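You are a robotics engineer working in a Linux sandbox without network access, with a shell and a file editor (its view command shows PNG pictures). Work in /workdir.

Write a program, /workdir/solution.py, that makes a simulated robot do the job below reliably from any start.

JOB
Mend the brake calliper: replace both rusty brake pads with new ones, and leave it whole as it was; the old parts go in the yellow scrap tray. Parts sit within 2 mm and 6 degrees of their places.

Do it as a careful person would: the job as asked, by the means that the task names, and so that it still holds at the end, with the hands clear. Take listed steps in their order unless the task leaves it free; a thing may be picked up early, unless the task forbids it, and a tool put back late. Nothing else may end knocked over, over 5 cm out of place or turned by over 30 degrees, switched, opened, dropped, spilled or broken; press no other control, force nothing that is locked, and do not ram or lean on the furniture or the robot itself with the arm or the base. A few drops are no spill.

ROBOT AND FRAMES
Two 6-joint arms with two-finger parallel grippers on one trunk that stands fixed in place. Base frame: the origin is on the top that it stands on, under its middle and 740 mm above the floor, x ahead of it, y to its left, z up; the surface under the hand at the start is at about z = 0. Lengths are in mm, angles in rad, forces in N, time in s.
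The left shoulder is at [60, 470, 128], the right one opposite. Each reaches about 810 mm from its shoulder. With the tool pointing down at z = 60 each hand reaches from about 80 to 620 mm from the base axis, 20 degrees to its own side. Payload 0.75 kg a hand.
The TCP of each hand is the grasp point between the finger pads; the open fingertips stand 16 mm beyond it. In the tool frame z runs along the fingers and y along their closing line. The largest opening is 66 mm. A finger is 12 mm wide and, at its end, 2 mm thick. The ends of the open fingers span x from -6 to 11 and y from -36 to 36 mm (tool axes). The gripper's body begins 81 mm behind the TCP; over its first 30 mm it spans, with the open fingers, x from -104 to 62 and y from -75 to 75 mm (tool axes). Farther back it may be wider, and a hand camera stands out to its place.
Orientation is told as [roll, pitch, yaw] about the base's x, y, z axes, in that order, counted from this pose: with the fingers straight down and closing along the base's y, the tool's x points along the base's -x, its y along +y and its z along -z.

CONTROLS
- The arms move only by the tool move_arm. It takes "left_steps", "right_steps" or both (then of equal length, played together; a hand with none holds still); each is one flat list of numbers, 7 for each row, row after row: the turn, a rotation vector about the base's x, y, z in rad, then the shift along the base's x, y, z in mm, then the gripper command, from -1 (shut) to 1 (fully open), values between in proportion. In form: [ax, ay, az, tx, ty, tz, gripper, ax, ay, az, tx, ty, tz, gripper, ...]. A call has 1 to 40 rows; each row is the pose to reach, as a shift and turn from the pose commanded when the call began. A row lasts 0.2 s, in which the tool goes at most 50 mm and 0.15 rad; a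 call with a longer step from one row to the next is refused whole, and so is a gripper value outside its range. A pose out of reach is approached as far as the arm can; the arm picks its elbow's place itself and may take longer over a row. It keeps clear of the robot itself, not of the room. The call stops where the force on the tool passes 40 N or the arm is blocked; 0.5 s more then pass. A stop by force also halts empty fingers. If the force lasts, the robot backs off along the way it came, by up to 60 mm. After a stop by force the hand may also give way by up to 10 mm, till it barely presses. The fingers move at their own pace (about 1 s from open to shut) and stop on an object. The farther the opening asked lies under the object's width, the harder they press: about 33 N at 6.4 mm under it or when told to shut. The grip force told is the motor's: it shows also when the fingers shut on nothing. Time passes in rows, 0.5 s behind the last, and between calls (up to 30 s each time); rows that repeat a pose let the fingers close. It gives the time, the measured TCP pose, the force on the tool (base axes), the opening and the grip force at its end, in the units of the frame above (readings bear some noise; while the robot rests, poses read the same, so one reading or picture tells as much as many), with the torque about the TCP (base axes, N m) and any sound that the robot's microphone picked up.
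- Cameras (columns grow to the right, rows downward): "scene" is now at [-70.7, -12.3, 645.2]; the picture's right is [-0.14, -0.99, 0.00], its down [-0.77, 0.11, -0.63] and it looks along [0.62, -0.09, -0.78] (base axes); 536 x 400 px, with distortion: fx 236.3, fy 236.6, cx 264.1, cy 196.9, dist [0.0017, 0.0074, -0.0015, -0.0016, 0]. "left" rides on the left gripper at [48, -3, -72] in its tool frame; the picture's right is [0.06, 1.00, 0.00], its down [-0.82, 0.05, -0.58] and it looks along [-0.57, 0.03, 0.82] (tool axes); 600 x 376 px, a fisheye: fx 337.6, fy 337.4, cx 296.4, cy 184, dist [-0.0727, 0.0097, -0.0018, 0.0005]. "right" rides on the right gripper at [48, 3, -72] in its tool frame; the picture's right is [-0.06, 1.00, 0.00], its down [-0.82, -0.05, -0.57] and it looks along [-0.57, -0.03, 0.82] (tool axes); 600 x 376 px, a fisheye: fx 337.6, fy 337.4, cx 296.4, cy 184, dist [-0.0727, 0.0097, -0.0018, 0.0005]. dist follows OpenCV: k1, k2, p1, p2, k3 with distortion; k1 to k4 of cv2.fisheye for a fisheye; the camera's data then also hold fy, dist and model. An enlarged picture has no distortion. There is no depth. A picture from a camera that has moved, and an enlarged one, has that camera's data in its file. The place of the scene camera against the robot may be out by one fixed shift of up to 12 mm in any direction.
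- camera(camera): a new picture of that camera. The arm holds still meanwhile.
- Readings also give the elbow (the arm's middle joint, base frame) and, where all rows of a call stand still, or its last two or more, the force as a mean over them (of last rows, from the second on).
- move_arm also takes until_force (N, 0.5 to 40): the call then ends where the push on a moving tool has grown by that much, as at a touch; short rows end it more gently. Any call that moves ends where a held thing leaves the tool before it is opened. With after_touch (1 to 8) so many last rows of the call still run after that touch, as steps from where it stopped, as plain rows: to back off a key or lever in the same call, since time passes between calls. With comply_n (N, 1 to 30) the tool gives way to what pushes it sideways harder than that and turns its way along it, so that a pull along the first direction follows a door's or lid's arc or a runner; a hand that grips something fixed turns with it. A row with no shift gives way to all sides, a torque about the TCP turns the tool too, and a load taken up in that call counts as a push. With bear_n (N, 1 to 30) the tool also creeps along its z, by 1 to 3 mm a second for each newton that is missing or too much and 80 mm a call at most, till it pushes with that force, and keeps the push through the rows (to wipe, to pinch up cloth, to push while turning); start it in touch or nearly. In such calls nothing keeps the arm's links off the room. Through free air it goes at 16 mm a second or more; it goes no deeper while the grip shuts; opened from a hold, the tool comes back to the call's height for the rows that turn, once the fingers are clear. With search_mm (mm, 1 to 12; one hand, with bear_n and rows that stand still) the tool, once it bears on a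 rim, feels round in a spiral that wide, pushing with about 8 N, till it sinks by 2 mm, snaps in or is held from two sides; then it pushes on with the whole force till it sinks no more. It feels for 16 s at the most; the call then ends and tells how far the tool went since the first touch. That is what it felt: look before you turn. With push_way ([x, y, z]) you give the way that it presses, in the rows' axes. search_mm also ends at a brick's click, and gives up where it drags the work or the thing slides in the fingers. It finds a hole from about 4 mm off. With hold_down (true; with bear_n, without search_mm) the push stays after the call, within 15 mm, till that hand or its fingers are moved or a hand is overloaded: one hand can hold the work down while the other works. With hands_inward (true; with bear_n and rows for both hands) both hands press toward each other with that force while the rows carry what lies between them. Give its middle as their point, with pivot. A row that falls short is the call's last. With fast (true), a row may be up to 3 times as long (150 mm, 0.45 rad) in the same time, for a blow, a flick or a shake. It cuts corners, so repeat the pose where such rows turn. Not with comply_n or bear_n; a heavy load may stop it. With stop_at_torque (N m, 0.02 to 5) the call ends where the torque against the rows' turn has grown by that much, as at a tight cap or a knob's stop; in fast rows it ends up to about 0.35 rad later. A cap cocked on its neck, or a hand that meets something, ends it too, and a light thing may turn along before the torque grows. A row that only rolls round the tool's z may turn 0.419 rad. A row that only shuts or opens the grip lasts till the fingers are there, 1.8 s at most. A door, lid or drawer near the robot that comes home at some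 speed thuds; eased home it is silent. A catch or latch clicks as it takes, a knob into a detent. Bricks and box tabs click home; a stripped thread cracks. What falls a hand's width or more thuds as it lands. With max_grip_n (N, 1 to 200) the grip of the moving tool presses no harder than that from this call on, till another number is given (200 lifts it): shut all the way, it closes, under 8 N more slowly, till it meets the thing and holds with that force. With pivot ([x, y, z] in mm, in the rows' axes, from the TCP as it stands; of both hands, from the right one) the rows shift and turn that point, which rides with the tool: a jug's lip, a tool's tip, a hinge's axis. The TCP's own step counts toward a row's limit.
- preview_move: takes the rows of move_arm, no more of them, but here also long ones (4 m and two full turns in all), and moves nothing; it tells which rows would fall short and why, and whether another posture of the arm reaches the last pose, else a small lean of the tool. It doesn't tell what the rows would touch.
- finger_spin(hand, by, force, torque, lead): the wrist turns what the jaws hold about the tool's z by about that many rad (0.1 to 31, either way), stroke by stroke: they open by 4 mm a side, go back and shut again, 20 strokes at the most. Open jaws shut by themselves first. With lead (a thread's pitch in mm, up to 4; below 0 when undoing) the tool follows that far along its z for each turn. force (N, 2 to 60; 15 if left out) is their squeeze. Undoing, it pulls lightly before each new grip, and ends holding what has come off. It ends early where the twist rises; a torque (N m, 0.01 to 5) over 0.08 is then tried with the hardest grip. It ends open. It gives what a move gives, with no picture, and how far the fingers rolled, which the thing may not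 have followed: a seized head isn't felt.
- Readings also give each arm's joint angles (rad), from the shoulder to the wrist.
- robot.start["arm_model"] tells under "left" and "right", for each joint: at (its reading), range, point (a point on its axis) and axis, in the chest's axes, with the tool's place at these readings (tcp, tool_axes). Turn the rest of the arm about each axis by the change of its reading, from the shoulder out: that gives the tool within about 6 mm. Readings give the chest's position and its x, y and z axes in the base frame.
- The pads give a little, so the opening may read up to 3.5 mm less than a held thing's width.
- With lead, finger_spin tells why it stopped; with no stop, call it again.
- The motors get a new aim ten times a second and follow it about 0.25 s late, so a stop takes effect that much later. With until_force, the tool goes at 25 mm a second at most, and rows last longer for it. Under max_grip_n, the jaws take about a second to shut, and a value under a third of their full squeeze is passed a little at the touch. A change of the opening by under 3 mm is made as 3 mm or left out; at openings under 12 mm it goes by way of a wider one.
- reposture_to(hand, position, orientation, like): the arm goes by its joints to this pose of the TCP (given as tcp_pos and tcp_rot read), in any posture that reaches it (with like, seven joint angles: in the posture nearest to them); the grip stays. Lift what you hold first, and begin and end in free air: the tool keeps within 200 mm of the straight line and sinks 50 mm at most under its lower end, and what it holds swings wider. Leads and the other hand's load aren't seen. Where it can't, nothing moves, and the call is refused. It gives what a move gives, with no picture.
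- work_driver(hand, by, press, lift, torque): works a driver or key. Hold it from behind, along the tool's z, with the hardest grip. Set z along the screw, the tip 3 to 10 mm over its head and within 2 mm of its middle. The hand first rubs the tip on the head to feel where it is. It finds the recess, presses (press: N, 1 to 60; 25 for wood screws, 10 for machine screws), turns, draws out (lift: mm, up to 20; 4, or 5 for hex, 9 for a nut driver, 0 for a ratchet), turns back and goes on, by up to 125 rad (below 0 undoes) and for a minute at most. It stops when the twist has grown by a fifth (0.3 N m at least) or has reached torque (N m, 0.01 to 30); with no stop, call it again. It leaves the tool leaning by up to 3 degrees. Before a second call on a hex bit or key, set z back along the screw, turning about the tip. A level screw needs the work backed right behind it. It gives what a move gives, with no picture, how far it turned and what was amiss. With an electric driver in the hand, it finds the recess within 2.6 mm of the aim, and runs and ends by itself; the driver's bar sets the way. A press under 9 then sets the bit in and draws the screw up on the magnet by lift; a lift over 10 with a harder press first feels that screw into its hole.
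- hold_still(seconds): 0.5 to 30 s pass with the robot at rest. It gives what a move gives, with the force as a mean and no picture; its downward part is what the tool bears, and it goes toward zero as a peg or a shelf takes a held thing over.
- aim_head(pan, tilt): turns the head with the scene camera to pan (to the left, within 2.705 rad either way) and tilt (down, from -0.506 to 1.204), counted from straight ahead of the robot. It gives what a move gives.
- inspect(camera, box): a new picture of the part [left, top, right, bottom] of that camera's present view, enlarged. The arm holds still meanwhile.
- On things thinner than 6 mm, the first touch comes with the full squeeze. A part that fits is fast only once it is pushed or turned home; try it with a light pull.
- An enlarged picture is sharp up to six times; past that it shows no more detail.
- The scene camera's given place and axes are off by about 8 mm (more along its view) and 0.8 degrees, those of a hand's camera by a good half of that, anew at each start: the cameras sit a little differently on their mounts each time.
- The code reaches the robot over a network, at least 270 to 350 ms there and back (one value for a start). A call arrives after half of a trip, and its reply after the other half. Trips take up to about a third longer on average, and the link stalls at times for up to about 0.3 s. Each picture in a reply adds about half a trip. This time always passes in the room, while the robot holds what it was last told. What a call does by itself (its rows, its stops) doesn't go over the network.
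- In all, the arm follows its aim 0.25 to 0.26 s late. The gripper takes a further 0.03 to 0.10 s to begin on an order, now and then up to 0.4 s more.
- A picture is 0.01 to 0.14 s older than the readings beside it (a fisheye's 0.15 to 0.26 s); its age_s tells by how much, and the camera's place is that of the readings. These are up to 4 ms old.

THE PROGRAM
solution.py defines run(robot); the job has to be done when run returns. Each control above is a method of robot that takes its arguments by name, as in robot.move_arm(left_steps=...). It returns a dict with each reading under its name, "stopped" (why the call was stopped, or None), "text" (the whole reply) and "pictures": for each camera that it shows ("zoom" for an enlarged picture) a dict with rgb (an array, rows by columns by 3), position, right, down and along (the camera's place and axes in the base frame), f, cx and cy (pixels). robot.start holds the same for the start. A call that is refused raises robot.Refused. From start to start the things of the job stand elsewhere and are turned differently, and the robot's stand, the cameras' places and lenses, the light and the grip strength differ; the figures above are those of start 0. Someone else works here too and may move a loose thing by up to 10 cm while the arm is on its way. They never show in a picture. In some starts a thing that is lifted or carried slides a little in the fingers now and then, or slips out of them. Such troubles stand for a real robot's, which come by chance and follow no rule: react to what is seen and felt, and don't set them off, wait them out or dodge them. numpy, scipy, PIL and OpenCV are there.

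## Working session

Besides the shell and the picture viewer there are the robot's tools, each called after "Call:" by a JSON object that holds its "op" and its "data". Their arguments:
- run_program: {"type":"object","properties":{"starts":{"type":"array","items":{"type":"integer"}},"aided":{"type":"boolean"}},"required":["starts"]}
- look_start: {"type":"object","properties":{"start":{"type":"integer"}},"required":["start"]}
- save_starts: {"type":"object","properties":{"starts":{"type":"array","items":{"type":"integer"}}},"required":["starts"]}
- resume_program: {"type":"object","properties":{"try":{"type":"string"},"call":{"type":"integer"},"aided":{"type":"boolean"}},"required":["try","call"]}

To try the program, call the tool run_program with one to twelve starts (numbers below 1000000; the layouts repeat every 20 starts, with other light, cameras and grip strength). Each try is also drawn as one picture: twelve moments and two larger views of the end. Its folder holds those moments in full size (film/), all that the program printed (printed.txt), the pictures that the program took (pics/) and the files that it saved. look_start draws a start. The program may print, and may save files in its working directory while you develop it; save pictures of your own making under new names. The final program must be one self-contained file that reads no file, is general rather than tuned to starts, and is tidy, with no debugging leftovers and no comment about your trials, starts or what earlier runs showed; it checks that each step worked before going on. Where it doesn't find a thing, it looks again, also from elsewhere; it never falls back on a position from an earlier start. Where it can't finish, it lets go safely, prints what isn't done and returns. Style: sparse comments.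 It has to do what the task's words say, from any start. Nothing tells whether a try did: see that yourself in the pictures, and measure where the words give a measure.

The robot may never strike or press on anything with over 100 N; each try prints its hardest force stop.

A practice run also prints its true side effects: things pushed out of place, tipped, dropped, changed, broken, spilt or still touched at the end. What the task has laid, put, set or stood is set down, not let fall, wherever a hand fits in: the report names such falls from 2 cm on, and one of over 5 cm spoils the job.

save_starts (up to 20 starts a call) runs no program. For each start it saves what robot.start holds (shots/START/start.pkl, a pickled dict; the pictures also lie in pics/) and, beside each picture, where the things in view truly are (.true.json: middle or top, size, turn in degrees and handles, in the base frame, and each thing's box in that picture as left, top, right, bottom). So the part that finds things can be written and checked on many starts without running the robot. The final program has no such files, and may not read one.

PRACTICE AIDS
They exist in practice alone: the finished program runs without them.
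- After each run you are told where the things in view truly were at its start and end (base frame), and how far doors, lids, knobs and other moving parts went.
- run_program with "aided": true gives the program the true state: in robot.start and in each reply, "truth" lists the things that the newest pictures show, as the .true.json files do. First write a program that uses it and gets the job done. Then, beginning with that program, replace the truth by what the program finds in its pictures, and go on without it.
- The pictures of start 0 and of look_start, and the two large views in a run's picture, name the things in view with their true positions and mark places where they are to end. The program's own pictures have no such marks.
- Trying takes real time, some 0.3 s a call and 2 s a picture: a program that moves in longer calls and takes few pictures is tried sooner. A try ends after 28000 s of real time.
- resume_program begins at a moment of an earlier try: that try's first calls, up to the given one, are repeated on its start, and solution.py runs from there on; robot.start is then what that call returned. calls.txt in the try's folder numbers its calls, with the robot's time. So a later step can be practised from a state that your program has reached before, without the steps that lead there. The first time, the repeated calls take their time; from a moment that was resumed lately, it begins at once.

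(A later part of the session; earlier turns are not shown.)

Call:
{"op": "run_program", "data": {"starts": [0,3,9,12]}}

```text
start 0: the program ran to its end; ended at 438 s after 356 calls; force stops 0; side effects: none; picture: runs/010_start0/film.png
truly, at the start (base frame, mm): new brake pad middle [249.0, -272.0, 31.0], turned 81.0 degrees; new brake pad middle [241.0, -319.0, 31.0], turned -99.0 degrees; pad pin middle [245.0, -77.0, 81.0], turned -90.0 degrees; rusty brake pad middle [245.0, -64.0, 66.0], turned 90.0 degrees; rusty brake pad middle [245.0, -76.0, 66.0], turned -90.0 degrees; yellow scrap tray top [225.0, 150.0, 4.0], turned -90.0 degrees; scrap tray middle [225.0, 150.0, 14.0], turned -90.0 degrees; leaflet middle [478.0, -204.0, 133.0], turned -85.0 degrees; pad stand middle [245.0, -296.0, 10.0], turned -99.0 degrees; pin rest middle [175.0, -256.0, 7.0], turned -90.0 degrees; slide guide middle [324.0, -600.0, 9.0], turned 0.0 degrees; roller weight middle [254.0, -616.0, 16.0], turned -180.0 degrees; roller weight middle [197.0, -616.0, 16.0], turned 0.0 degrees; slide guide middle [324.0, -650.0, 9.0], turned 0.0 degrees; roller weight middle [254.0, -660.0, 16.0], turned -180.0 degrees; roller weight middle [197.0, -660.0, 16.0], turned 0.0 degrees
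truly, at the end (base frame, mm): new brake pad middle [245.0, -64.0, 66.0], turned 90.0 degrees; new brake pad middle [245.0, -76.0, 66.0], turned -90.0 degrees; pad pin middle [245.0, -77.0, 81.0], turned 24.0 degrees; rusty brake pad middle [226.0, 107.0, 8.0], turned -49.0 degrees; rusty brake pad middle [226.0, 173.0, 8.0], turned -136.0 degrees; yellow scrap tray top [225.0, 150.0, 4.0], turned -90.0 degrees; pad stand middle [245.0, -297.0, 10.0], turned -99.0 degrees; pin rest middle [175.0, -257.0, 7.0], turned -89.0 degrees; roller weight middle [254.0, -616.0, 16.0], turned -180.0 degrees; roller weight middle [197.0, -616.0, 16.0], turned 0.0 degrees; slide guide middle [324.0, -600.0, 9.0], turned 0.0 degrees; spring bolt middle [235.0, 635.0, 15.0], turned -90.0 degrees; spring bolt middle [195.0, 635.0, 15.0], turned -90.0 degrees; spring bolt middle [275.0, 635.0, 15.0], turned -90.0 degrees; bolt block middle [215.0, 635.0, 8.0], turned -90.0 degrees; spring bolt middle [155.0, 635.0, 15.0], turned -90.0 degrees
.9] w 12.3
     329 push [0. 0. 0.] went [0.2 0.2 0.4] err [0.2 0.2 0.4] F [-0.3 -5.1 -0.2] w 12.3
 330 r calliper True 0.68 tip [  1.6 -65.8  77.6] F [-0.3 -5.1 -0.2] w 12.3
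   331 pad pin True 0.63 at [  1.3 -54.6  80. ] [-0.2  0.3 -0.1] in hand [ 0.9 11.4  0.5] [-8.7 29.6 -2.5]
     332 push [0. 0. 0.] went [-0.3  3.1 -0.2] err [ 0.9 -1.9 -1.2] F [ 0.  -7.3 -0.3] w 12.3
     333 push [0.  1.5 0. ] went [ 0.2  2.7 -0.1] err [ 1.  -2.4 -1.3] F [ -1.6 -10.9   0.6] w 12.3
     334 push [0.1 3.4 0. ] went [0.2 4.  0. ] err [ 1.2 -1.  -1.2] F [ -0.2 -10.5  -1.8] w 12.3
     335 push [0.1 4.2 0. ] went [ 0.2  2.6 -0.3] err [ 1.4 -2.4 -1.5] F [ -2.6 -14.8   0.3] w 12.3
     336 push [0.1 6.1 0. ] went [ 0.4  1.2 -0.5] err [ 1.7 -3.8 -2. ] F [ -1.6 -19.1   0.9] w 12.3
     337 push [0.1 9.1 0. ] went [0.1 0.3 0.1] err [ 1.8 -4.8 -1.9] F [ -0.9 -21.2   2.8] w 12.3
   338 pad pin True 0.63 at [  1.6 -40.4  79. ] [ 1.   0.9 -0.1] in hand [ 0.6 11.8  0.7] [-6.9 30.5 -2.3]
     339 push [ 0.2 12.5  0. ] went [0.4 5.8 0.6] err [ 1.8  0.8 -1.5] F [  1.9 -17.5  -1.6] w 12.3
   340 pad pin True 0.70 at [  1.4 -34.5  79.8] [ 0.4 -0.1  0.2] in hand [ 0.4 11.8  1.2] [-6.6 30.5 -2.1]
     341 push [ 0.2 11.9  0. ] went [-0.1  5.3  0.2] err [ 1.3  0.2 -1. ] F [  2.1 -16.9  -1.7] w 12.3
   342 pad pin True 0.67 at [  1.2 -29.4  80.1] [ 0.3 -0.1  0.3] in hand [ 0.4 11.7  1.3] [-6.4 30.6 -2.1]
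     343 push [ 0.2 11.8  0. ] went [-0.   6.3  0.2] err [ 1.2  1.2 -0.8] F [  0.7 -18.1  -1.3] w 12.3
   344 pad pin True 0.58 0.57 0.52 0.56 0.57 at [  1.3 -23.4  80.4] [0.2 0.4 0.3] in hand [ 0.7 11.4  1.4] [-6.3 31.2 -1.9]
   SOUND 345 snap
     345 push [ 0.2 11.   0. ] went [ 0.1  2.2 -0. ] err [ 1.5 -2.8 -0.6] F [ -1.6 -23.2   3.2] w 12.3
   346 pad pin True 0.72 at [  1.5 -21.   80.1] [ 0.3  0.1 -0.1] in hand [ 0.6 11.6  1.2] [-5.8 31.4 -2. ]
     347 push [ 0.2 13.   0. ] went [ 0.2  0.4 -0.1] err [ 1.6 -4.7 -1.1] F [ -2.7 -26.9   4.2] w 12.3
   348 pad pin True 0.72 at [  1.7 -20.8  79.8] [ 0.   0.2 -0.1] in hand [ 0.5 11.4  1.2] [-5.2 31.9 -1.8]
     349 push [0. 0. 0.] went [-0.4 -0.4 -0.2] err [-0.4 -0.4 -0.2] F [-1.8 -4.4  3.4] w 12.3
 350 r calliper True 0.69 tip [  2.1 -32.5  77.1] F [-1.8 -4.4  3.4] w 12.3
   351 pad pin True 0.73 at [  1.2 -21.5  79.5] [-0.1  0.  -0.2] in hand [ 0.5 11.3  1.6] [-5.  31.8 -1.7]
 354 r calliper True 0.67 tip [  2.9 -32.4 105.5] F [ 0.7 -0.2 -3.5] w 24.4
   355 pad pin True 0.62 at [  0.1 -22.6  81.1] [ 0.1 -1.1  0.1]
calls 356 pictures 111

start 3: the program ran to its end; ended at 447 s after 334 calls; force stops 0; side effects: none; picture: runs/010_start3/film.png
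truly, at the start (base frame, mm): new brake pad middle [197.0, -232.0, 31.0], turned 66.0 degrees; new brake pad middle [178.0, -275.0, 31.0], turned -114.0 degrees; pad pin middle [145.0, -77.0, 81.0], turned -90.0 degrees; rusty brake pad middle [145.0, -64.0, 66.0], turned 90.0 degrees; rusty brake pad middle [145.0, -76.0, 66.0], turned -90.0 degrees; yellow scrap tray top [125.0, 150.0, 4.0], turned -90.0 degrees; leaflet middle [371.0, -180.0, 133.0], turned -90.0 degrees; spring bolt middle [175.0, 635.0, 15.0], turned -90.0 degrees; slide guide middle [224.0, -600.0, 9.0], turned 0.0 degrees; pad stand middle [188.0, -253.0, 10.0], turned -114.0 degrees; spring bolt middle [135.0, 635.0, 15.0], turned -90.0 degrees; roller weight middle [154.0, -616.0, 16.0], turned -180.0 degrees; slide guide middle [224.0, -650.0, 9.0], turned 0.0 degrees; bolt block middle [115.0, 635.0, 8.0], turned -90.0 degrees; spring bolt middle [95.0, 635.0, 15.0], turned -90.0 degrees; roller weight middle [97.0, -616.0, 16.0], turned 0.0 degrees
truly, at the end (base frame, mm): new brake pad middle [146.0, -64.0, 65.0], turned 90.0 degrees; new brake pad middle [145.0, -76.0, 66.0], turned -90.0 degrees; pad pin middle [145.0, -77.0, 81.0], turned -115.0 degrees; rusty brake pad middle [125.0, 120.0, 8.0], turned 95.0 degrees; rusty brake pad middle [124.0, 176.0, 8.0], turned -91.0 degrees; yellow scrap tray top [125.0, 150.0, 4.0], turned -90.0 degrees; slide guide middle [224.0, -600.0, 9.0], turned 0.0 degrees; pad stand middle [187.0, -256.0, 10.0], turned -115.0 degrees; spring bolt middle [175.0, 635.0, 15.0], turned -90.0 degrees; roller weight middle [154.0, -616.0, 16.0], turned -180.0 degrees; spring bolt middle [135.0, 635.0, 15.0], turned -90.0 degrees; slide guide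 middle [224.0, -650.0, 9.0], turned 0.0 degrees; roller weight middle [97.0, -616.0, 16.0], turned 0.0 degrees; bolt block middle [115.0, 635.0, 8.0], turned -90.0 degrees; leaflet middle [371.0, -180.0, 133.0], turned -90.0 degrees; spring bolt middle [95.0, 635.0, 15.0], turned -90.0 degrees
0.7] w 12.3
     308 push [0. 0. 0.] went [-0.5  4.8  0.9] err [-0.1 -0.2 -0.3] F [-3.6 -6.3 -2.2] w 12.3
     309 push [0.  0.1 0. ] went [-0.1  5.6 -0.1] err [-0.3  0.6 -0.4] F [-3.9 -6.  -0.4] w 12.3
     310 push [0. 0. 0.] went [ 0.   0.5 -0.1] err [ 0.   0.5 -0.1] F [-0.7 -1.7  0.1] w 12.3
 311 r calliper True 0.68 tip [ -1.3 -64.3  79. ] F [-0.7 -1.7  0.1] w 12.3
   312 pad pin True 0.58 0.58 0.36 0.59 0.57 at [ -0.1 -52.2  80.6] [-1.3  0.1  1.1] in hand [ 0.2 12.2  0.2] [ -9.6 -30.    3. ]
     313 push [0. 0. 0.] went [-0.4  3.  -0.4] err [-0.3 -2.  -0.5] F [2.9 2.8 0.6] w 12.3
     314 push [0.  1.6 0. ] went [-0.   3.7 -0.8] err [-0.3 -1.3 -1.4] F [-3.5 -9.   1. ] w 12.3
     315 push [0.  2.6 0. ] went [-0.6  3.1  0.4] err [-1.  -1.9 -1. ] F [ -3.7 -12.5   0.5] w 12.3
     316 push [0.  4.2 0. ] went [ 0.   1.5 -0.9] err [-1.  -3.5 -1.9] F [ -4.6 -17.9   3.3] w 12.3
     317 push [0. 7. 0.] went [ 0.2  0.6 -0.2] err [-0.8 -4.4 -2.1] F [ -4.3 -19.5   3.7] w 12.3
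   318 pad pin True 0.57 0.60 0.53 0.58 0.61 at [ -1.  -41.   78.8] [-0.5 -0.4  0.8] in hand [ 0.1 11.6  0.3] [ -9.2 -30.6   3.3]
     319 push [ 0. 11.  0.] went [-0.2  0.7  0.2] err [-1.  -4.3 -1.9] F [ -5.8 -24.3   3.7] w 12.3
   320 pad pin True 0.54 0.57 0.50 0.58 0.57 at [ -1.  -40.4  79. ] [-0.6 -0.6  0.8] in hand [ 0.2 11.5  0.5] [ -8.9 -30.9   3.4]
     321 push [ 0.  14.5  0. ] went [-0.5  7.1  0.5] err [-1.4  2.1 -1.4] F [ -3.8 -17.4  -1.8] w 12.3
   322 pad pin True 0.64 at [ -1.5 -33.8  79.2] [ 0.3 -0.6 -0.3] in hand [ 0.3 11.   0.3] [ -8.5 -31.1   2.7]
     323 push [ 0.  13.2  0. ] went [0.4 6.5 0.4] err [-1.1  1.5 -1.4] F [ -4.9 -17.2  -2. ] w 12.3
   324 pad pin True 0.63 at [ -1.1 -27.   79.7] [ 1.  -0.1  0.3] in hand [ 0.4 11.3  0.4] [ -7.5 -31.    2.9]
   SOUND 325 snap
     325 push [ 0.  11.7  0. ] went [0.1 6.  0.8] err [-1.   1.  -0.7] F [ -4.4 -17.5  -0.3] w 12.3
   326 pad pin True 0.49 0.51 0.56 0.56 0.48 at [ -3.2 -18.6  76.2] [-2.4  0.   3.3] in hand [ 0.6 13.  -4.6] [-10.8 -30.7   5. ]
     327 push [0. 0. 0.] went [-0.1 -0.   0.1] err [-0.1 -0.   0.1] F [-3.5 -8.4  1.5] w 12.3
 328 r calliper True 0.55 0.58 tip [ -2.2 -32.3  79. ] F [-3.5 -8.4  1.5] w 12.3
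   329 pad pin True 0.55 0.60 0.49 0.60 0.62 at [ -1.  -21.3  79.9] [0.1 0.5 1.2] in hand [ 0.4 11.1 -0. ] [ -7.5 -30.6   3.7]
 332 r calliper True 0.59 0.60 tip [ -0.7 -31.2 106.3] F [ 1.2 -0.6 -3.4] w 24.4
   333 pad pin True 0.59 0.60 0.60 at [ -0.  -22.7  81.8] [-1.2  0.4  0.6]
calls 334 pictures 113

start 9: the program ran to its end; ended at 130 s after 95 calls; force stops 0; side effects: bp pin is still touched; picture: runs/010_start9/film.png
truly, at the start (base frame, mm): new brake pad middle [290.0, -73.0, 31.0], turned 91.0 degrees; new brake pad middle [292.0, -121.0, 31.0], turned -89.0 degrees; pad pin middle [245.0, 73.0, 81.0], turned -90.0 degrees; rusty brake pad middle [245.0, 86.0, 66.0], turned 90.0 degrees; rusty brake pad middle [245.0, 74.0, 66.0], turned -90.0 degrees; yellow scrap tray top [225.0, 300.0, 4.0], turned -90.0 degrees; leaflet middle [467.0, -115.0, 133.0], turned -84.0 degrees; pad stand middle [291.0, -97.0, 10.0], turned -89.0 degrees; scrap tray middle [225.0, 300.0, 14.0], turned -90.0 degrees; pin rest middle [175.0, -106.0, 7.0], turned -90.0 degrees
truly, at the end (base frame, mm): new brake pad middle [290.0, -73.0, 31.0], turned 91.0 degrees; new brake pad middle [292.0, -121.0, 31.0], turned -89.0 degrees; pad pin middle [173.0, -126.0, 145.0], turned -177.0 degrees; rusty brake pad middle [245.0, 86.0, 66.0], turned 90.0 degrees; rusty brake pad middle [245.0, 74.0, 66.0], turned -90.0 degrees; yellow scrap tray top [225.0, 300.0, 4.0], turned -90.0 degrees; pin rest middle [175.0, -106.0, 7.0], turned -90.0 degrees; pad stand middle [291.0, -97.0, 10.0], turned -89.0 degrees; scrap tray middle [225.0, 300.0, 14.0], turned -90.0 degrees; leaflet middle [467.0, -115.0, 133.0], turned -84.0 degrees; roller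 weight middle [196.0, -466.0, 16.0], turned 0.0 degrees; roller weight middle [254.0, -466.0, 16.0], turned -180.0 degrees; slide guide middle [323.0, -450.0, 9.0], turned 0.0 degrees; roller weight middle [196.0, -510.0, 16.0], turned 0.0 degrees; roller board middle [225.0, -510.0, 4.0], turned -90.0 degrees; roller weight middle [254.0, -510.0, 16.0], turned -180.0 degrees
    49 push [  0.1 -11.3   0. ] went [-0.4 -4.4  0.1] err [-0.5  0.6 -0.5] F [ 5.2 23.8 -4.5] w 10.8
   50 pad pin True 0.87 at [ -0.2 -36.6  80.7] [-0.6  0.5 -0.1] in hand [ 0.4 13.4  2.3] [-11.9   1.4   0.4]
     51 push [  0.1 -11.9   0. ] went [ 0.8 -9.8  0.6] err [ 0.5 -4.8  0.5] F [ 1.4 16.6 -1.8] w 10.8
   52 pad pin True 0.90 at [  0.7 -46.3  81.1] [-0.   0.3  1. ] in hand [ 0.6 13.4  2. ] [-11.    1.2   1.1]
   SOUND 53 pop
     53 push [ 0.1 -8.1  0. ] went [ 0.1 -9.8  0.8] err [ 0.9 -4.8  0.9] F [ 2.2 10.8 -0.8] w 10.8
   54 pad pin True 0.89 at [  0.6 -56.   81.6] [-1.1  0.   0.5] in hand [ 0.3 13.5  2. ] [-10.9   0.9   1.5]
     55 push [ 0.1 -4.4  0. ] went [ 0.  -8.6  0.3] err [ 0.7 -3.6  1.2] F [ 3.1 10.2 -1.2] w 10.8
     56 push [ 0.  -1.5  0. ] went [ 1.6 -6.   4. ] err [ 2.1 -1.   5.2] F [ 4.  10.5 -0.6] w 10.8
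     57 push [ 0.  -0.6  0. ] went [-1.7 -4.  -0. ] err [0.4 1.1 5.2] F [ 3.1 10.1 -0.7] w 10.8
     58 push [ 0.  -1.5  0. ] went [ 2.3 -6.3  1.2] err [ 2.6 -1.3  6.3] F [ 3.6 10.3 -1. ] w 10.8
     59 push [0. 0. 0.] went [-0.1 -0.1 -0. ] err [-0.1 -0.1 -0. ] F [ 3.3  6.4 -2.1] w 10.8
 60 r calliper True 0.78 tip [  2.4 -93.7  82.7] F [ 3.3  6.4 -2.1] w 10.8
   61 pad pin True 0.86 at [  2.7 -82.9  89. ] [-2.3  0.2 -0.9] in hand [ 0.1 11.8  4.1] [-13.4   1.1   0.7]
 64 r pin rest False 0.12 0.23 tip [ -1.2 -22.7  68.7] F [-0.3  1.6  3.1] w 10.8
   TROUBLE 64 the pin rest is not where it was
== recover 64
== remove_pin 67
 69 spot pin rest True [ 176.  -129.4    0. ] [ 0.   0.  -1.2] [0.77, 0.17, 0.68, 0.21]
 71 r pin rest False 0.13 0.23 tip [  2.3 -22.4  71.3] F [0.8 0.6 3.3] w 10.8
   TROUBLE 71 the pin rest is not where it was
== recover 71
== remove_pin 74
 76 spot pin rest True [ 176.  -129.4    0. ] [ 0.   0.  -1.2] [0.78, 0.17, 0.68, 0.21]
 78 r pin rest False 0.12 0.23 tip [  0.3 -24.2  73.1] F [0.4 1.2 3.2] w 10.8
   TROUBLE 78 the pin rest is not where it was
== recover 78
== remove_pin 81
 83 spot pin rest True [ 176.  -129.4    0. ] [ 0.   0.  -1.2] [0.78, 0.17, 0.68, 0.21]
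 85 r pin rest False 0.11 0.22 tip [  0.3 -22.4  70.4] F [0.7 0.8 3. ] w 10.8
   TROUBLE 85 the pin rest is not where it was
== recover 85
== remove_pin 88
 90 spot pin rest True [ 176.  -129.4    0. ] [ 0.   0.  -1.2] [0.77, 0.17, 0.68, 0.21]
 92 r pin rest False 0.12 0.22 tip [  0.6 -20.4  72.9] F [-0.9  0.1  2.6] w 10.8
   TROUBLE 92 the pin rest is not where it was
== recover 92
Not done: the pin rest is not where it was
calls 95 pictures 43

start 12: the program ran to its end; ended at 201 s after 157 calls; force stops 0; side effects: bp pin is still touched; picture: runs/010_start12/film.png
truly, at the start (base frame, mm): new brake pad middle [370.0, -291.0, 31.0], turned 81.0 degrees; new brake pad middle [362.0, -338.0, 31.0], turned -99.0 degrees; pad pin middle [345.0, -77.0, 81.0], turned -90.0 degrees; rusty brake pad middle [345.0, -64.0, 66.0], turned 90.0 degrees; rusty brake pad middle [345.0, -76.0, 66.0], turned -90.0 degrees; yellow scrap tray top [325.0, 150.0, 4.0], turned -90.0 degrees; scrap tray middle [325.0, 150.0, 14.0], turned -90.0 degrees; pin rest middle [275.0, -256.0, 7.0], turned -90.0 degrees; pad stand middle [366.0, -314.0, 10.0], turned -99.0 degrees; leaflet middle [590.0, -93.0, 133.0], turned -84.0 degrees
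truly, at the end (base frame, mm): new brake pad middle [370.0, -291.0, 31.0], turned 81.0 degrees; new brake pad middle [362.0, -338.0, 31.0], turned -99.0 degrees; pad pin middle [272.0, -255.0, 142.0], turned -179.0 degrees; rusty brake pad middle [345.0, -64.0, 66.0], turned 90.0 degrees; rusty brake pad middle [345.0, -76.0, 66.0], turned -90.0 degrees; yellow scrap tray top [325.0, 150.0, 4.0], turned -90.0 degrees; pin rest middle [273.0, -257.0, 7.0], turned -90.0 degrees; pad stand middle [366.0, -314.0, 10.0], turned -99.0 degrees; spring bolt middle [255.0, 635.0, 15.0], turned -90.0 degrees; spring bolt middle [295.0, 635.0, 15.0], turned -90.0 degrees; spring bolt middle [335.0, 635.0, 15.0], turned -90.0 degrees; bolt block middle [315.0, 635.0, 8.0], turned -90.0 degrees; spring bolt middle [375.0, 635.0, 15.0], turned -90.0 degrees; roller weight middle [296.0, -616.0, 16.0], turned 0.0 degrees; leaflet middle [590.0, -93.0, 133.0], turned -84.0 degrees; scrap tray middle [325.0, 150.0, 14.0], turned -90.0 degrees
0 r pin rest True 0.88 tip [  0.2 -24.4  74.7] F [1.7 1.4 3.7] w 10.8
   81 pad pin True 0.79 at [  0.9 -11.8  76.9] [-0.1  5.6  0.3] in hand [ 0.5 12.7  2.1] [-0.8 -0.6  0.1]
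 85 r pin rest True 0.70 tip [ -1.2 -26.4  26.4] F [-3.4 -0.8 -2.8] w 10.8
   86 pad pin True 0.66 at [  0.8 -13.3  29.6] [-0.4  6.  -0.1] in hand [ 1.6 13.1  3.3] [-0.8 -0.7 -0.1]
 92 r pin rest True 0.59 0.59 tip [  0.1 -24.9  14.2] F [2.3 0.1 6.4] w 10.8
   93 pad pin True 0.68 at [ -0.1 -12.7  18.3] [0.1 6.2 0.2] in hand [-0.6 12.3  3.9] [-1.   0.2  0.1]
   TROUBLE 94 the right hand met something
== recover 94
== remove_pin 97
 99 r pin rest True 0.92 tip [  0.9 -20.6  74.5] F [0.3 1.1 2.5] w 10.8
   100 pad pin True 0.82 at [ 1.  -8.1 77.4] [0.7 5.1 0.4] in hand [-0.1 12.6  2.7] [-0.4 -0.5 -0. ]
 105 r pin rest True 0.74 tip [  0.6 -24.4  26. ] F [-3.1 -1.9 -2.3] w 10.8
   106 pad pin True 0.69 at [  1.  -12.1  29.5] [-0.5  6.1 -0.2] in hand [ 0.  12.3  3.5] [-0.7 -0.1 -0.1]
 112 r pin rest True 0.59 0.68 tip [  0.7 -23.3  14.2] F [2.7 1.4 7.8] w 10.8
   113 pad pin True 0.69 at [  1.1 -11.3  18. ] [0.1 5.8 0. ] in hand [ 0.  12.1  3.5] [-0.8  0.1 -0.1]
 117 r pin rest True 0.69 tip [  0.6 -23.5  13.8] F [ 3.5  2.2 12.3] w 10.8
   118 pad pin True 0.69 at [  0.8 -11.6  18.1] [0.1 5.2 0.1] in hand [-0.2 12.   4.2] [-0.8  0.1  0. ]
   TROUBLE 120 the right hand met something
== recover 120
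== remove_pin 123
 125 r pin rest True 0.89 tip [ -0.4 -22.   72.9] F [-0.2  2.1  2.8] w 10.8
   126 pad pin True 0.80 at [-0.1 -9.7 76.1] [1.  5.4 0.3] in hand [ 0.  12.3  3.1] [ 0.3 -0.4 -0.1]
 130 r pin rest True 0.75 tip [ -0.8 -25.4  24.8] F [-4.3 -3.6 -0.6] w 10.8
   131 pad pin True 0.73 at [ -0.3 -12.9  28.6] [-0.4  6.3 -0.1] in hand [ 0.1 12.4  4. ] [-0.1  0.  -0.1]
 138 r pin rest True 0.62 tip [ -1.1 -24.2  13.7] F [-2.6 -0.3  9.4] w 10.8
   139 pad pin True 0.68 at [ -0.6 -12.4  17.9] [0.1 5.9 0.3] in hand [ 0.2 11.8  4.2] [-0.1  0.2 -0.1]
   TROUBLE 142 the right hand met something
== recover 142
== remove_pin 145
 147 r pin rest True 0.88 tip [ -1.3 -24.4  73.2] F [0.7 0.  3. ] w 10.8
   148 pad pin True 0.82 at [ -0.8 -11.6  76.4] [1.3 5.5 0.2] in hand [ 0.3 12.9  3.3] [ 1.  -0.1  0. ]
 150 r pin rest True 0.75 tip [ -1.  -26.   26.3] F [1.3 0.  2.3] w 10.8
   151 pad pin True 0.70 at [ -1.  -13.5  29.5] [-0.4  5.9 -0.1] in hand [-0.3 12.4  3.5] [ 0.9  0.2 -0.2]
   TROUBLE 154 the right hand met something
== recover 154
Not done: the right hand met something
calls 157 pictures 60
```

```bash
cd /workdir && head -30 runs/010_start9/printed.txt | cut -c1-170; python3 dev/show.py 010_start9 3 0.7 64,69,71
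```

```text
 2 calibrate False 0.55 [0. 0. 0.] [0. 0. 0.]
 4 calibrate True 0.84 [-1.3  3.1  1. ] [-0.  -0.2  0.4]
 6 spot scrap tray True [224.6 271.5   0. ] [ 0.   0.  -0.5] [0.96, 0.11, 0.95, 0.11]
 8 spot calliper True [244.7  55.8  -0. ] [ 0.   0.  -0.3] [0.68, 0.13, 0.54, 0.1]
 10 spot pad stand True [ 290.5 -121.    -0. ] [  -0.    -0.  -179.1] [0.85, 0.06, 0.85, 0.05]
 12 spot pin rest True [ 176.  -129.4    0. ] [ 0.   0.  -1.2] [0.77, 0.17, 0.69, 0.22]
== remove_pin 12
 16 r calliper True 0.10 0.57 tip [ -4.3 -53.7 125.7] F [ 0.4  0.4 -4.4] w 25.1
   17 pad pin True 0.79 at [ -0.  -22.7  82.1] [1.8 0.4 0.2]
 19 r calliper True 0.70 tip [ -1.4 -33.2 130.1] F [ -4.6 -11.1  -2. ] w 25.1
   20 pad pin True 0.79 at [ -0.2 -22.5  82.2] [1.4 0.3 0.2]
 23 r calliper True 0.68 tip [  0.2 -33.5  98.3] F [-2.1 -3.8  1.1] w 25.1
   24 pad pin True 0.82 at [ -0.  -22.8  82. ] [2.  0.3 0.1]
 31 r calliper True 0.77 tip [ -0.8 -33.5  75.8] F [ 0.  -0.3 -3.6] w 25.1
   32 pad pin True 0.83 at [  0.  -22.8  80.8] [-0.8  0.2  0. ]
 36 r calliper True 0.75 tip [ -0.2 -32.9  75.4] F [3.4 8.4 0.8] w 25.1
   37 pad pin True 0.81 at [ -0.  -22.5  81.3] [0.2 0.3 0. ]
 39 r calliper True 0.77 tip [ -0.2 -33.9  74.6] F [ 3.9 11.1  1.8] w 10.8
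   40 pad pin True 0.82 at [ -0.  -21.5  79.7] [0.4 0.2 0. ] in hand [ 0.1 13.   3. ] [-9.6  0.2  0.1]
     41 push [ 0. -0.  0.] went [-0.3 -0.   0.2] err [-0.3  5.  -1.1] F [ 8.6 22.7 -3.7] w 10.8
     42 push [ 0. -4.  0.] went [-0.1 -0.   0.3] err [-0.4  5.  -0.8] F [ 5.9 24.9 -5.1] w 10.8
     43 push [ 0.1 -8.   0. ] went [ 0.1 -2.8  0.5] err [-0.3  2.2 -0.3] F [ 0.7 15.9 -5.3] w 10.8
   44 pad pin True 0.82 at [  0.2 -24.5  80.4] [-0.8  0.8  0. ] in hand [ 0.6 12.9  2.6] [-10.7   0.9   0.1]
     45 push [ 0.1 -9.6  0. ] went [-0.  -4.1 -0.3] err [ 0.1  0.9 -0.7] F [ 6.1 25.6 -3.5] w 10.8
   46 pad pin True 0.89 at [ -0.  -28.6  79.9] [ 0.   0.7 -0.2] in hand [ 0.4 12.8  2.2] [-10.8   1.2   0.1]
     47 push [  0.1 -10.3   0. ] went [ 0.4 -4.2  0.4] err [ 0.2  0.8 -0.7] F [ 4.2 23.2 -3.4] w 10.8
   48 pad pin True 0.95 at [ -0.  -32.4  80.3] [-0.6  0.6  0.3] in hand [ 0.1 13.2  2.1] [-11.4   1.4   0.3]
     49 push [  0.1 -11.3   0. ] went [-0.4 -4.4  0.1] err [-0.5  0.6 -0.5] F [ 5.2 23.8 -4.5] w 10.8
   50 pad pin True 0.87 at [ -0.2 -36.6  80.7] [-0.6  0.5 -0.1] in hand [ 0.4 13.4  2.3] [-11.9   1.4   0.4]
     51 push [  0.1 -11.9   0. ] went [ 0.8 -9.8  0.6] err [ 0.5 -4.8  0.5] F [ 1.4 16.6 -1.8] w 10.8
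```

View /tmp/m.png

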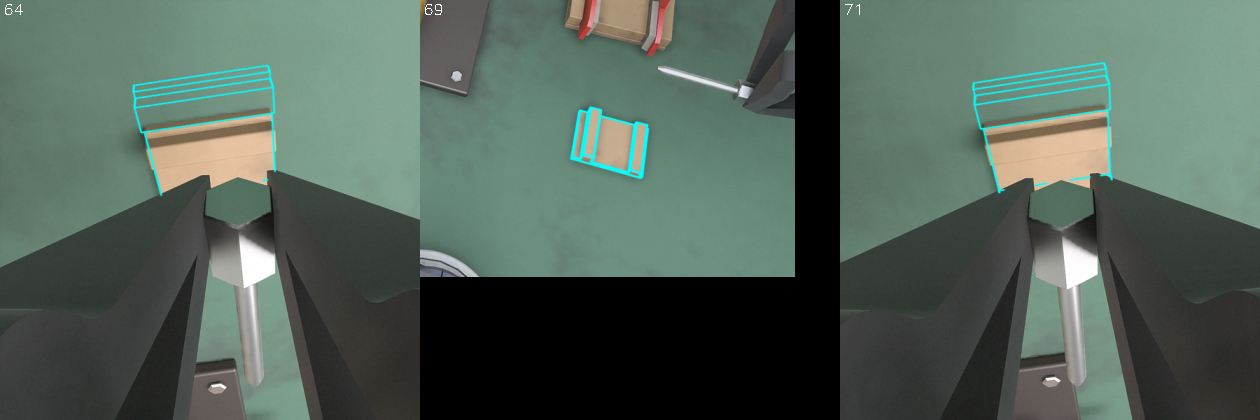

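```bash
cd /workdir && awk '/== scrap/,/== fit_pin/' runs/010_start3/printed.txt | cut -c1-150 | grep -v "^ [0-9]* [lr] " | head -120; grep -h -E "calib|TROUBLE" runs/010_start{0,3,12}/printed.txt
```

```text
== scrap 108
   112 rusty pad True 0.83 at [-0.1 10.5 40.2] [ -0.   -2.1 179.8]
   115 rusty pad True 0.80 at [-0.1 10.5 40.3] [  0.2  -2.  179.9]
   121 rusty pad True 0.55 0.55 at [-0.1 10.5 40.1] [  0.2  -2.2 179.8]
   123 rusty pad True 0.46 0.46 0.46 0.32 0.46 at [-0.3 10.9 40.3] [ -0.2  -4.2 179.8] in hand [  3.9 -10.1 -36.5] [-12.8  -0.   -0.3]
     124 push [0. 0. 0.] went [-0.9 -0.6 10.7] err [-0.9 -0.6  0.7] F [ 0.   5.  -5.4] w 19.6
     125 push [0. 0. 0.] went [ 0.2 -0.1  8.7] err [-0.8 -0.7 -1.3] F [-0.1  3.3 -3.9] w 19.6
     126 push [0.  0.  1.1] went [ 0.4 -0.6  7.3] err [-0.4 -1.2 -2.7] F [ 0.1  0.3 -4.5] w 19.6
     127 push [0.  0.  3.2] went [-0.8 -0.4  8.8] err [-1.1 -1.6 -1.2] F [ 0.9 -4.  -4.2] w 19.6
     128 push [0.  0.  4.2] went [ 0.6 -1.3 13.2] err [-0.5 -3.   3.2] F [ 0.4 -1.  -4.4] w 19.6
     129 push [0.  0.  1.6] went [-0.5  0.1 12. ] err [-1.  -2.9  2. ] F [ 0.1  0.3 -3.9] w 19.6
     130 push [0. 0. 0.] went [0.5 0.1 1.7] err [0.5 0.1 1.7] F [-1.   7.4 -3.1] w 19.6
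   131 rusty pad True 0.67 at [ -0.3   7.5 102.7] [ -0.7  -3.7 179.9] in hand [  3.6  -9.8 -36.9] [-12.5   0.3  -0.1]
   134 rusty pad True 0.67 at [-8.8 11.6 77.1] [ 0.5  0.1 -0. ] in hand [  2.8 -10.1 -37.6] [-12.4   0.6  -0.1]
   136 rusty pad True 0.69 at [-1.1 13.4 29.6] [-40.8  -0.2   0.1] in hand [  3.4 -10.2 -36.8] [-12.6   0.3  -0.1]
   138 rusty pad True 0.67 at [-1.5 11.5 33.6] [-40.1   0.4  -0.1] in hand [  3.5 -10.  -37.4] [-12.5   0.4  -0.1]
   142 rusty pad True 0.14 0.88 at [ 0.2 14.9 13.6] [-90.    0.1  -0.6]
== scrap 142
   144 rusty pad True 0.76 at [ -0.1 -10.8  40.4] [-1.6 -0.  -0. ]
   150 rusty pad True 0.84 at [ -0.1 -10.9  40.1] [-1.4  0.   0. ]
   158 rusty pad True 0.54 0.54 at [ -0.  -10.8  40.2] [-1.4  0.  -0. ]
   164 rusty pad True 0.56 0.56 at [ -0.1 -10.7  40.3] [-1.4  0.1 -0. ]
   166 rusty pad True 0.57 0.57 0.57 0.57 0.57 at [ -0.5 -10.8  40.6] [-1.4 -0.7 -0. ] in hand [  3.2  -3.2 -37.5] [  1.2  13.6 179.2]
     167 push [0. 0. 0.] went [-0.   0.6  6.1] err [-0.   0.6 -3.9] F [ 0.9 -0.1 -6. ] w 19.4
     168 push [0.  0.  3.1] went [-0.2 -0.7 10.3] err [-0.3 -0.1  0.3] F [ 0.9  0.1 -5.3] w 19.4
     169 push [0.  0.  2.9] went [-0.1 -0.   9.5] err [-0.4 -0.1 -0.5] F [-0.2 -0.5 -5.7] w 19.4
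     170 push [0.  0.  3.3] went [ 0.2 -0.7 11.9] err [-0.2 -0.8  1.9] F [-1.2  0.5 -5. ] w 19.4
     171 push [0.  0.  1.7] went [-0.2 -0.   7.9] err [-0.5 -0.8 -2.1] F [-0.4  0.4 -4.3] w 19.4
     172 push [0.  0.  3.4] went [-0.2 -0.8 13.1] err [-0.6 -1.7  3.1] F [ 0.2  2.3 -4.3] w 19.4
     173 push [0. 0. 0.] went [-0.2  0.5  1.2] err [-0.2  0.5  1.2] F [-0.6  8.3 -3.6] w 19.4
   174 rusty pad True 0.58 0.57 0.58 0.58 0.57 at [ -1.  -13.3 101.2] [-2.5 -0.9 -0.1] in hand [  3.2  -2.6 -37.8] [  1.4  12.4 179.3]
   177 rusty pad True 0.54 0.54 0.54 0.24 0.54 at [  0.4 -66.1  75.1] [ -1.    1.1 179.7] in hand [  3.2  -3.1 -38.1] [  1.2  12.4 179.3]
   179 rusty pad True 0.69 at [ -2.2 -55.9  28.2] [  -0.3  -62.1 -169. ] in hand [  3.2  -2.9 -38.3] [  1.2  12.5 179.5]
   181 rusty pad True 0.70 at [ -1.1 -54.3  33.4] [  -0.5  -62.5 -168.7] in hand [  3.4  -3.  -37.1] [  1.4  12.2 179.3]
   186 rusty pad True 0.48 0.39 at [  2.2 -51.4   5.4] [ -0.1 127.9 126.6]
== fit_pad 187
   189 new pad True 0.82 at [ -0.  -29.4   6.6] [-3.4  0.   0. ]
   194 new pad True 0.96 at [ -0.1 -29.3   6.5] [-3.2  0.  -0. ]
   196 new pad True 0.97 at [ -0.1 -29.2   6.7] [-3.3  0.  -0. ]
   198 new pad True 0.97 at [ -0.2 -29.3   6.6] [-3.3 -0.  -0.1]
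   200 new pad True 0.97 at [ -1.1 -29.4   6.6] [-3.4  0.2 -0.2] in hand [  0.5  -2.4 -37.9] [   0.   -10.2 -179.5]
     201 push [0. 0. 0.] went [-0.2 -0.2  8.4] err [-0.2 -0.2 -1.6] F [-1.   0.1 -5.5] w 19.4
     202 push [0.  0.  1.3] went [0.  0.3 9.6] err [-0.2  0.1 -0.4] F [-1.   0.7 -4.9] w 19.4
     203 push [0.  0.  1.6] went [-0.   0.6 10. ] err [-0.2  0.7 -0. ] F [-0.3 -0.4 -6.1] w 19.4
     204 push [0. 0. 0.] went [ 0.2 -0.   0.4] err [ 0.2 -0.   0.4] F [ 0.7 -1.6 -1.4] w 19.4
   210 new pad True 0.97 at [  3.3   4.9 100.8] [ -0.1  -0.2 179.6] in hand [  0.1  -3.2 -38.7] [  -0.3  -10.2 -179.4]
   213 new pad True 0.95 at [ -0.3  10.1 100.6] [ -0.3  -0.2 179.9] in hand [  0.2  -1.9 -38. ] [  -0.2  -10.  -179.3]
   220 new pad True 0.94 at [-0.3 10.3 67.9] [   0.2   -0.1 -179.8] in hand [  0.2  -2.3 -38. ] [  -0.1  -10.1 -179.4]
   223 new pad True 0.94 at [ 0.   9.9 69. ] [  0.3   0.2 180. ] in hand [  0.   -2.6 -37.8] [  -0.3  -10.  -179.4]
     224 push [-0. -0. -0.] went [ 0.5  1.9 -3.8] err [0.7 1.1 1.2] F [0.5 1.2 2.1] w 19.4
     225 push [-0. -0. -1.] went [-0.  -0.6 -3.9] err [0.6 0.5 1.1] F [0.4 1.4 2.2] w 19.4
     226 push [-0.  -0.  -1.9] went [-0.3  0.  -5.8] err [ 0.4  0.5 -0.8] F [0.  0.6 2.3] w 19.4
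     227 push [-0.  -0.  -1.2] went [-0.1 -0.2 -2.3] err [0.2 0.3 2.7] F [1.  0.7 1.4] w 19.4
     228 push [-0.  -0.  -3.4] went [ 0.1 -0.8 -6.7] err [ 0.3 -0.5 -1.7] F [1.1 0.9 1.5] w 19.4
     229 push [-0. -0. -2.] went [-0.   0.  -5.3] err [ 0.3 -0.5 -0.3] F [0.4 1.1 2.7] w 19.4
     230 push [-0.  -0.  -1.8] went [ 0.4  0.9 -0.4] err [0.7 0.4 4.6] F [ 0.4 -2.  11.1] w 19.4
     231 push [-0.  -0.  -5.5] went [ 0. -0.  0.] err [0.7 0.4 5. ] F [-0.3 -4.4 15.8] w 19.4
     232 push [0. 0. 0.] went [-0.1  0.1  0. ] err [-0.1  0.1  0. ] F [0.6 2.6 6.5] w 19.4
   233 new pad True 0.87 at [ 0.6 11.1 40.3] [   0.    -0.2 -180. ] in hand [  0.   -2.9 -38.2] [  -0.3  -10.7 -179.3]
   236 new pad True 0.84 at [ 0.5 11.3 40.1] [  -0.1    4.  -179.9]
== fit_pad 236
   239 new pad True 0.82 at [-0.1 29.2  6.2] [  0.3  -4.5 179.9]
   242 new pad True 0.82 at [-0.2 29.3  6.3] [  0.3  -4.6 179.9]
   246 new pad True 0.85 at [-0.1 29.4  6.3] [  0.2  -4.6 179.8]
   248 new pad True 0.84 at [-1.  29.4  6.5] [  0.2  -4.9 179.9] in hand [  0.4  -9.2 -35.3] [-12.9  -0.2  -0.1]
     249 push [0. 0. 0.] went [-1.1 -1.8  9.1] err [-1.1 -1.8 -0.9] F [ 0.7 -0.5 -5.9] w 19.6
     250 push [0.  0.  0.7] went [-0.1  0.2  9.8] err [-1.2 -1.6 -0.2] F [-0.9  1.3 -5.2] w 19.6
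     251 push [0.  0.  0.8] went [0.  0.1 9.5] err [-1.2 -1.4 -0.5] F [ 0.6 -0.3 -4.8] w 19.6
     252 push [0. 0. 0.] went [0.4 0.1 0.5] err [0.4 0.1 0.5] F [ 1.4  1.6 -3. ] w 19.6
   256 new pad True 0.84 at [ -0.6  -8.4 100.3] [0.1 0.4 0.2] in hand [  0.3  -9.1 -35.2] [-12.9  -0.   -0.1]
   262 new pad True 0.64 at [ -0.  -10.6  68.1] [-0.3 -0.1  0.2] in hand [  0.   -9.4 -35.6] [-13.1   0.1  -0. ]
     263 push [-0. -0. -0.] went [-0.6  1.1 -3.8] err [-0.7  1.3  1.2] F [0.6 2.7 2. ] w 19.6
     264 push [-0.  -0.  -0.9] went [ 0.1 -0.9 -4.4] err [-0.7  0.4  0.6] F [-0.4  0.9  3. ] w 19.6
     265 push [-0.  -0.  -1.4] went [ 0.   0.  -5.7] err [-0.6  0.4 -0.7] F [-1.5  1.2  2.1] w 19.6
     266 push [-0.  -0.  -0.8] went [ 0.2  0.  -4.5] err [-0.5  0.5  0.5] F [-0.5  1.1  2.5] w 19.6
     267 push [-0.  -0.  -1.2] went [ 0.  -0.7 -4.4] err [-0.4 -0.2  0.6] F [-0.2  2.4  2.2] w 19.6
     268 push [-0.  -0.  -1.7] went [ 0.3  0.6 -5.1] err [-0.1  0.3 -0.1] F [0.2 1.3 4.6] w 19.6
     269 push [-0.  -0.  -1.7] went [ 0.3  0.8 -0.1] err [0.2 1.1 4.9] F [-0.7 -0.3 13.2] w 19.6
     270 push [-0.  -0.  -5.6] went [ 0.1 -0.   0. ] err [0.3 1.1 5. ] F [-0.7 -0.6 16.9] w 19.6
     271 push [0. 0. 0.] went [-0.1  0.  -0.1] err [-0.1  0.  -0.1] F [0.5 3.6 6.2] w 19.6
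   272 new pad True 0.82 at [ -0.2 -10.7  40.7] [-0.5  0.2  0.3] in hand [ -0.2 -10.7 -34.2] [-14.6   0.6   0.5]
   275 new pad True 0.68 at [ -0.  -10.6  40.1] [-1.1  0.   0. ]
== fit_pin 275
 2 calibrate True 0.83 [ 3.5 -3.1  5.3] [0.  0.1 0.1]
 4 calibrate True 0.74 [ 1.2 -5.4  7.4] [ 0.  -0.   0.4]
   TROUBLE 76 the right hand met something
   TROUBLE 96 the right hand met something
 2 calibrate False 0.43 [-0.  0. -0.] [ 0.  0. -0.]
 4 calibrate True 0.92 [ 5.2 -3.2 -5.7] [-0.2  0.2  0.4]
   TROUBLE 84 the right hand met something
 2 calibrate True 0.84 [3.3 0.6 1.9] [ 0.1  0.1 -0.1]
 4 calibrate True 0.79 [-2.9 -2.   3.8] [ 0.  -0.1  0.2]
   TROUBLE 75 the right hand met something
   TROUBLE 94 the right hand met something
   TROUBLE 120 the right hand met something
   TROUBLE 142 the right hand met something
   TROUBLE 154 the right hand met something
```

```bash
cd /workdir && python3 dev/show.py 010_start9 2 0.8 2,4
```

```text
(no output)
```

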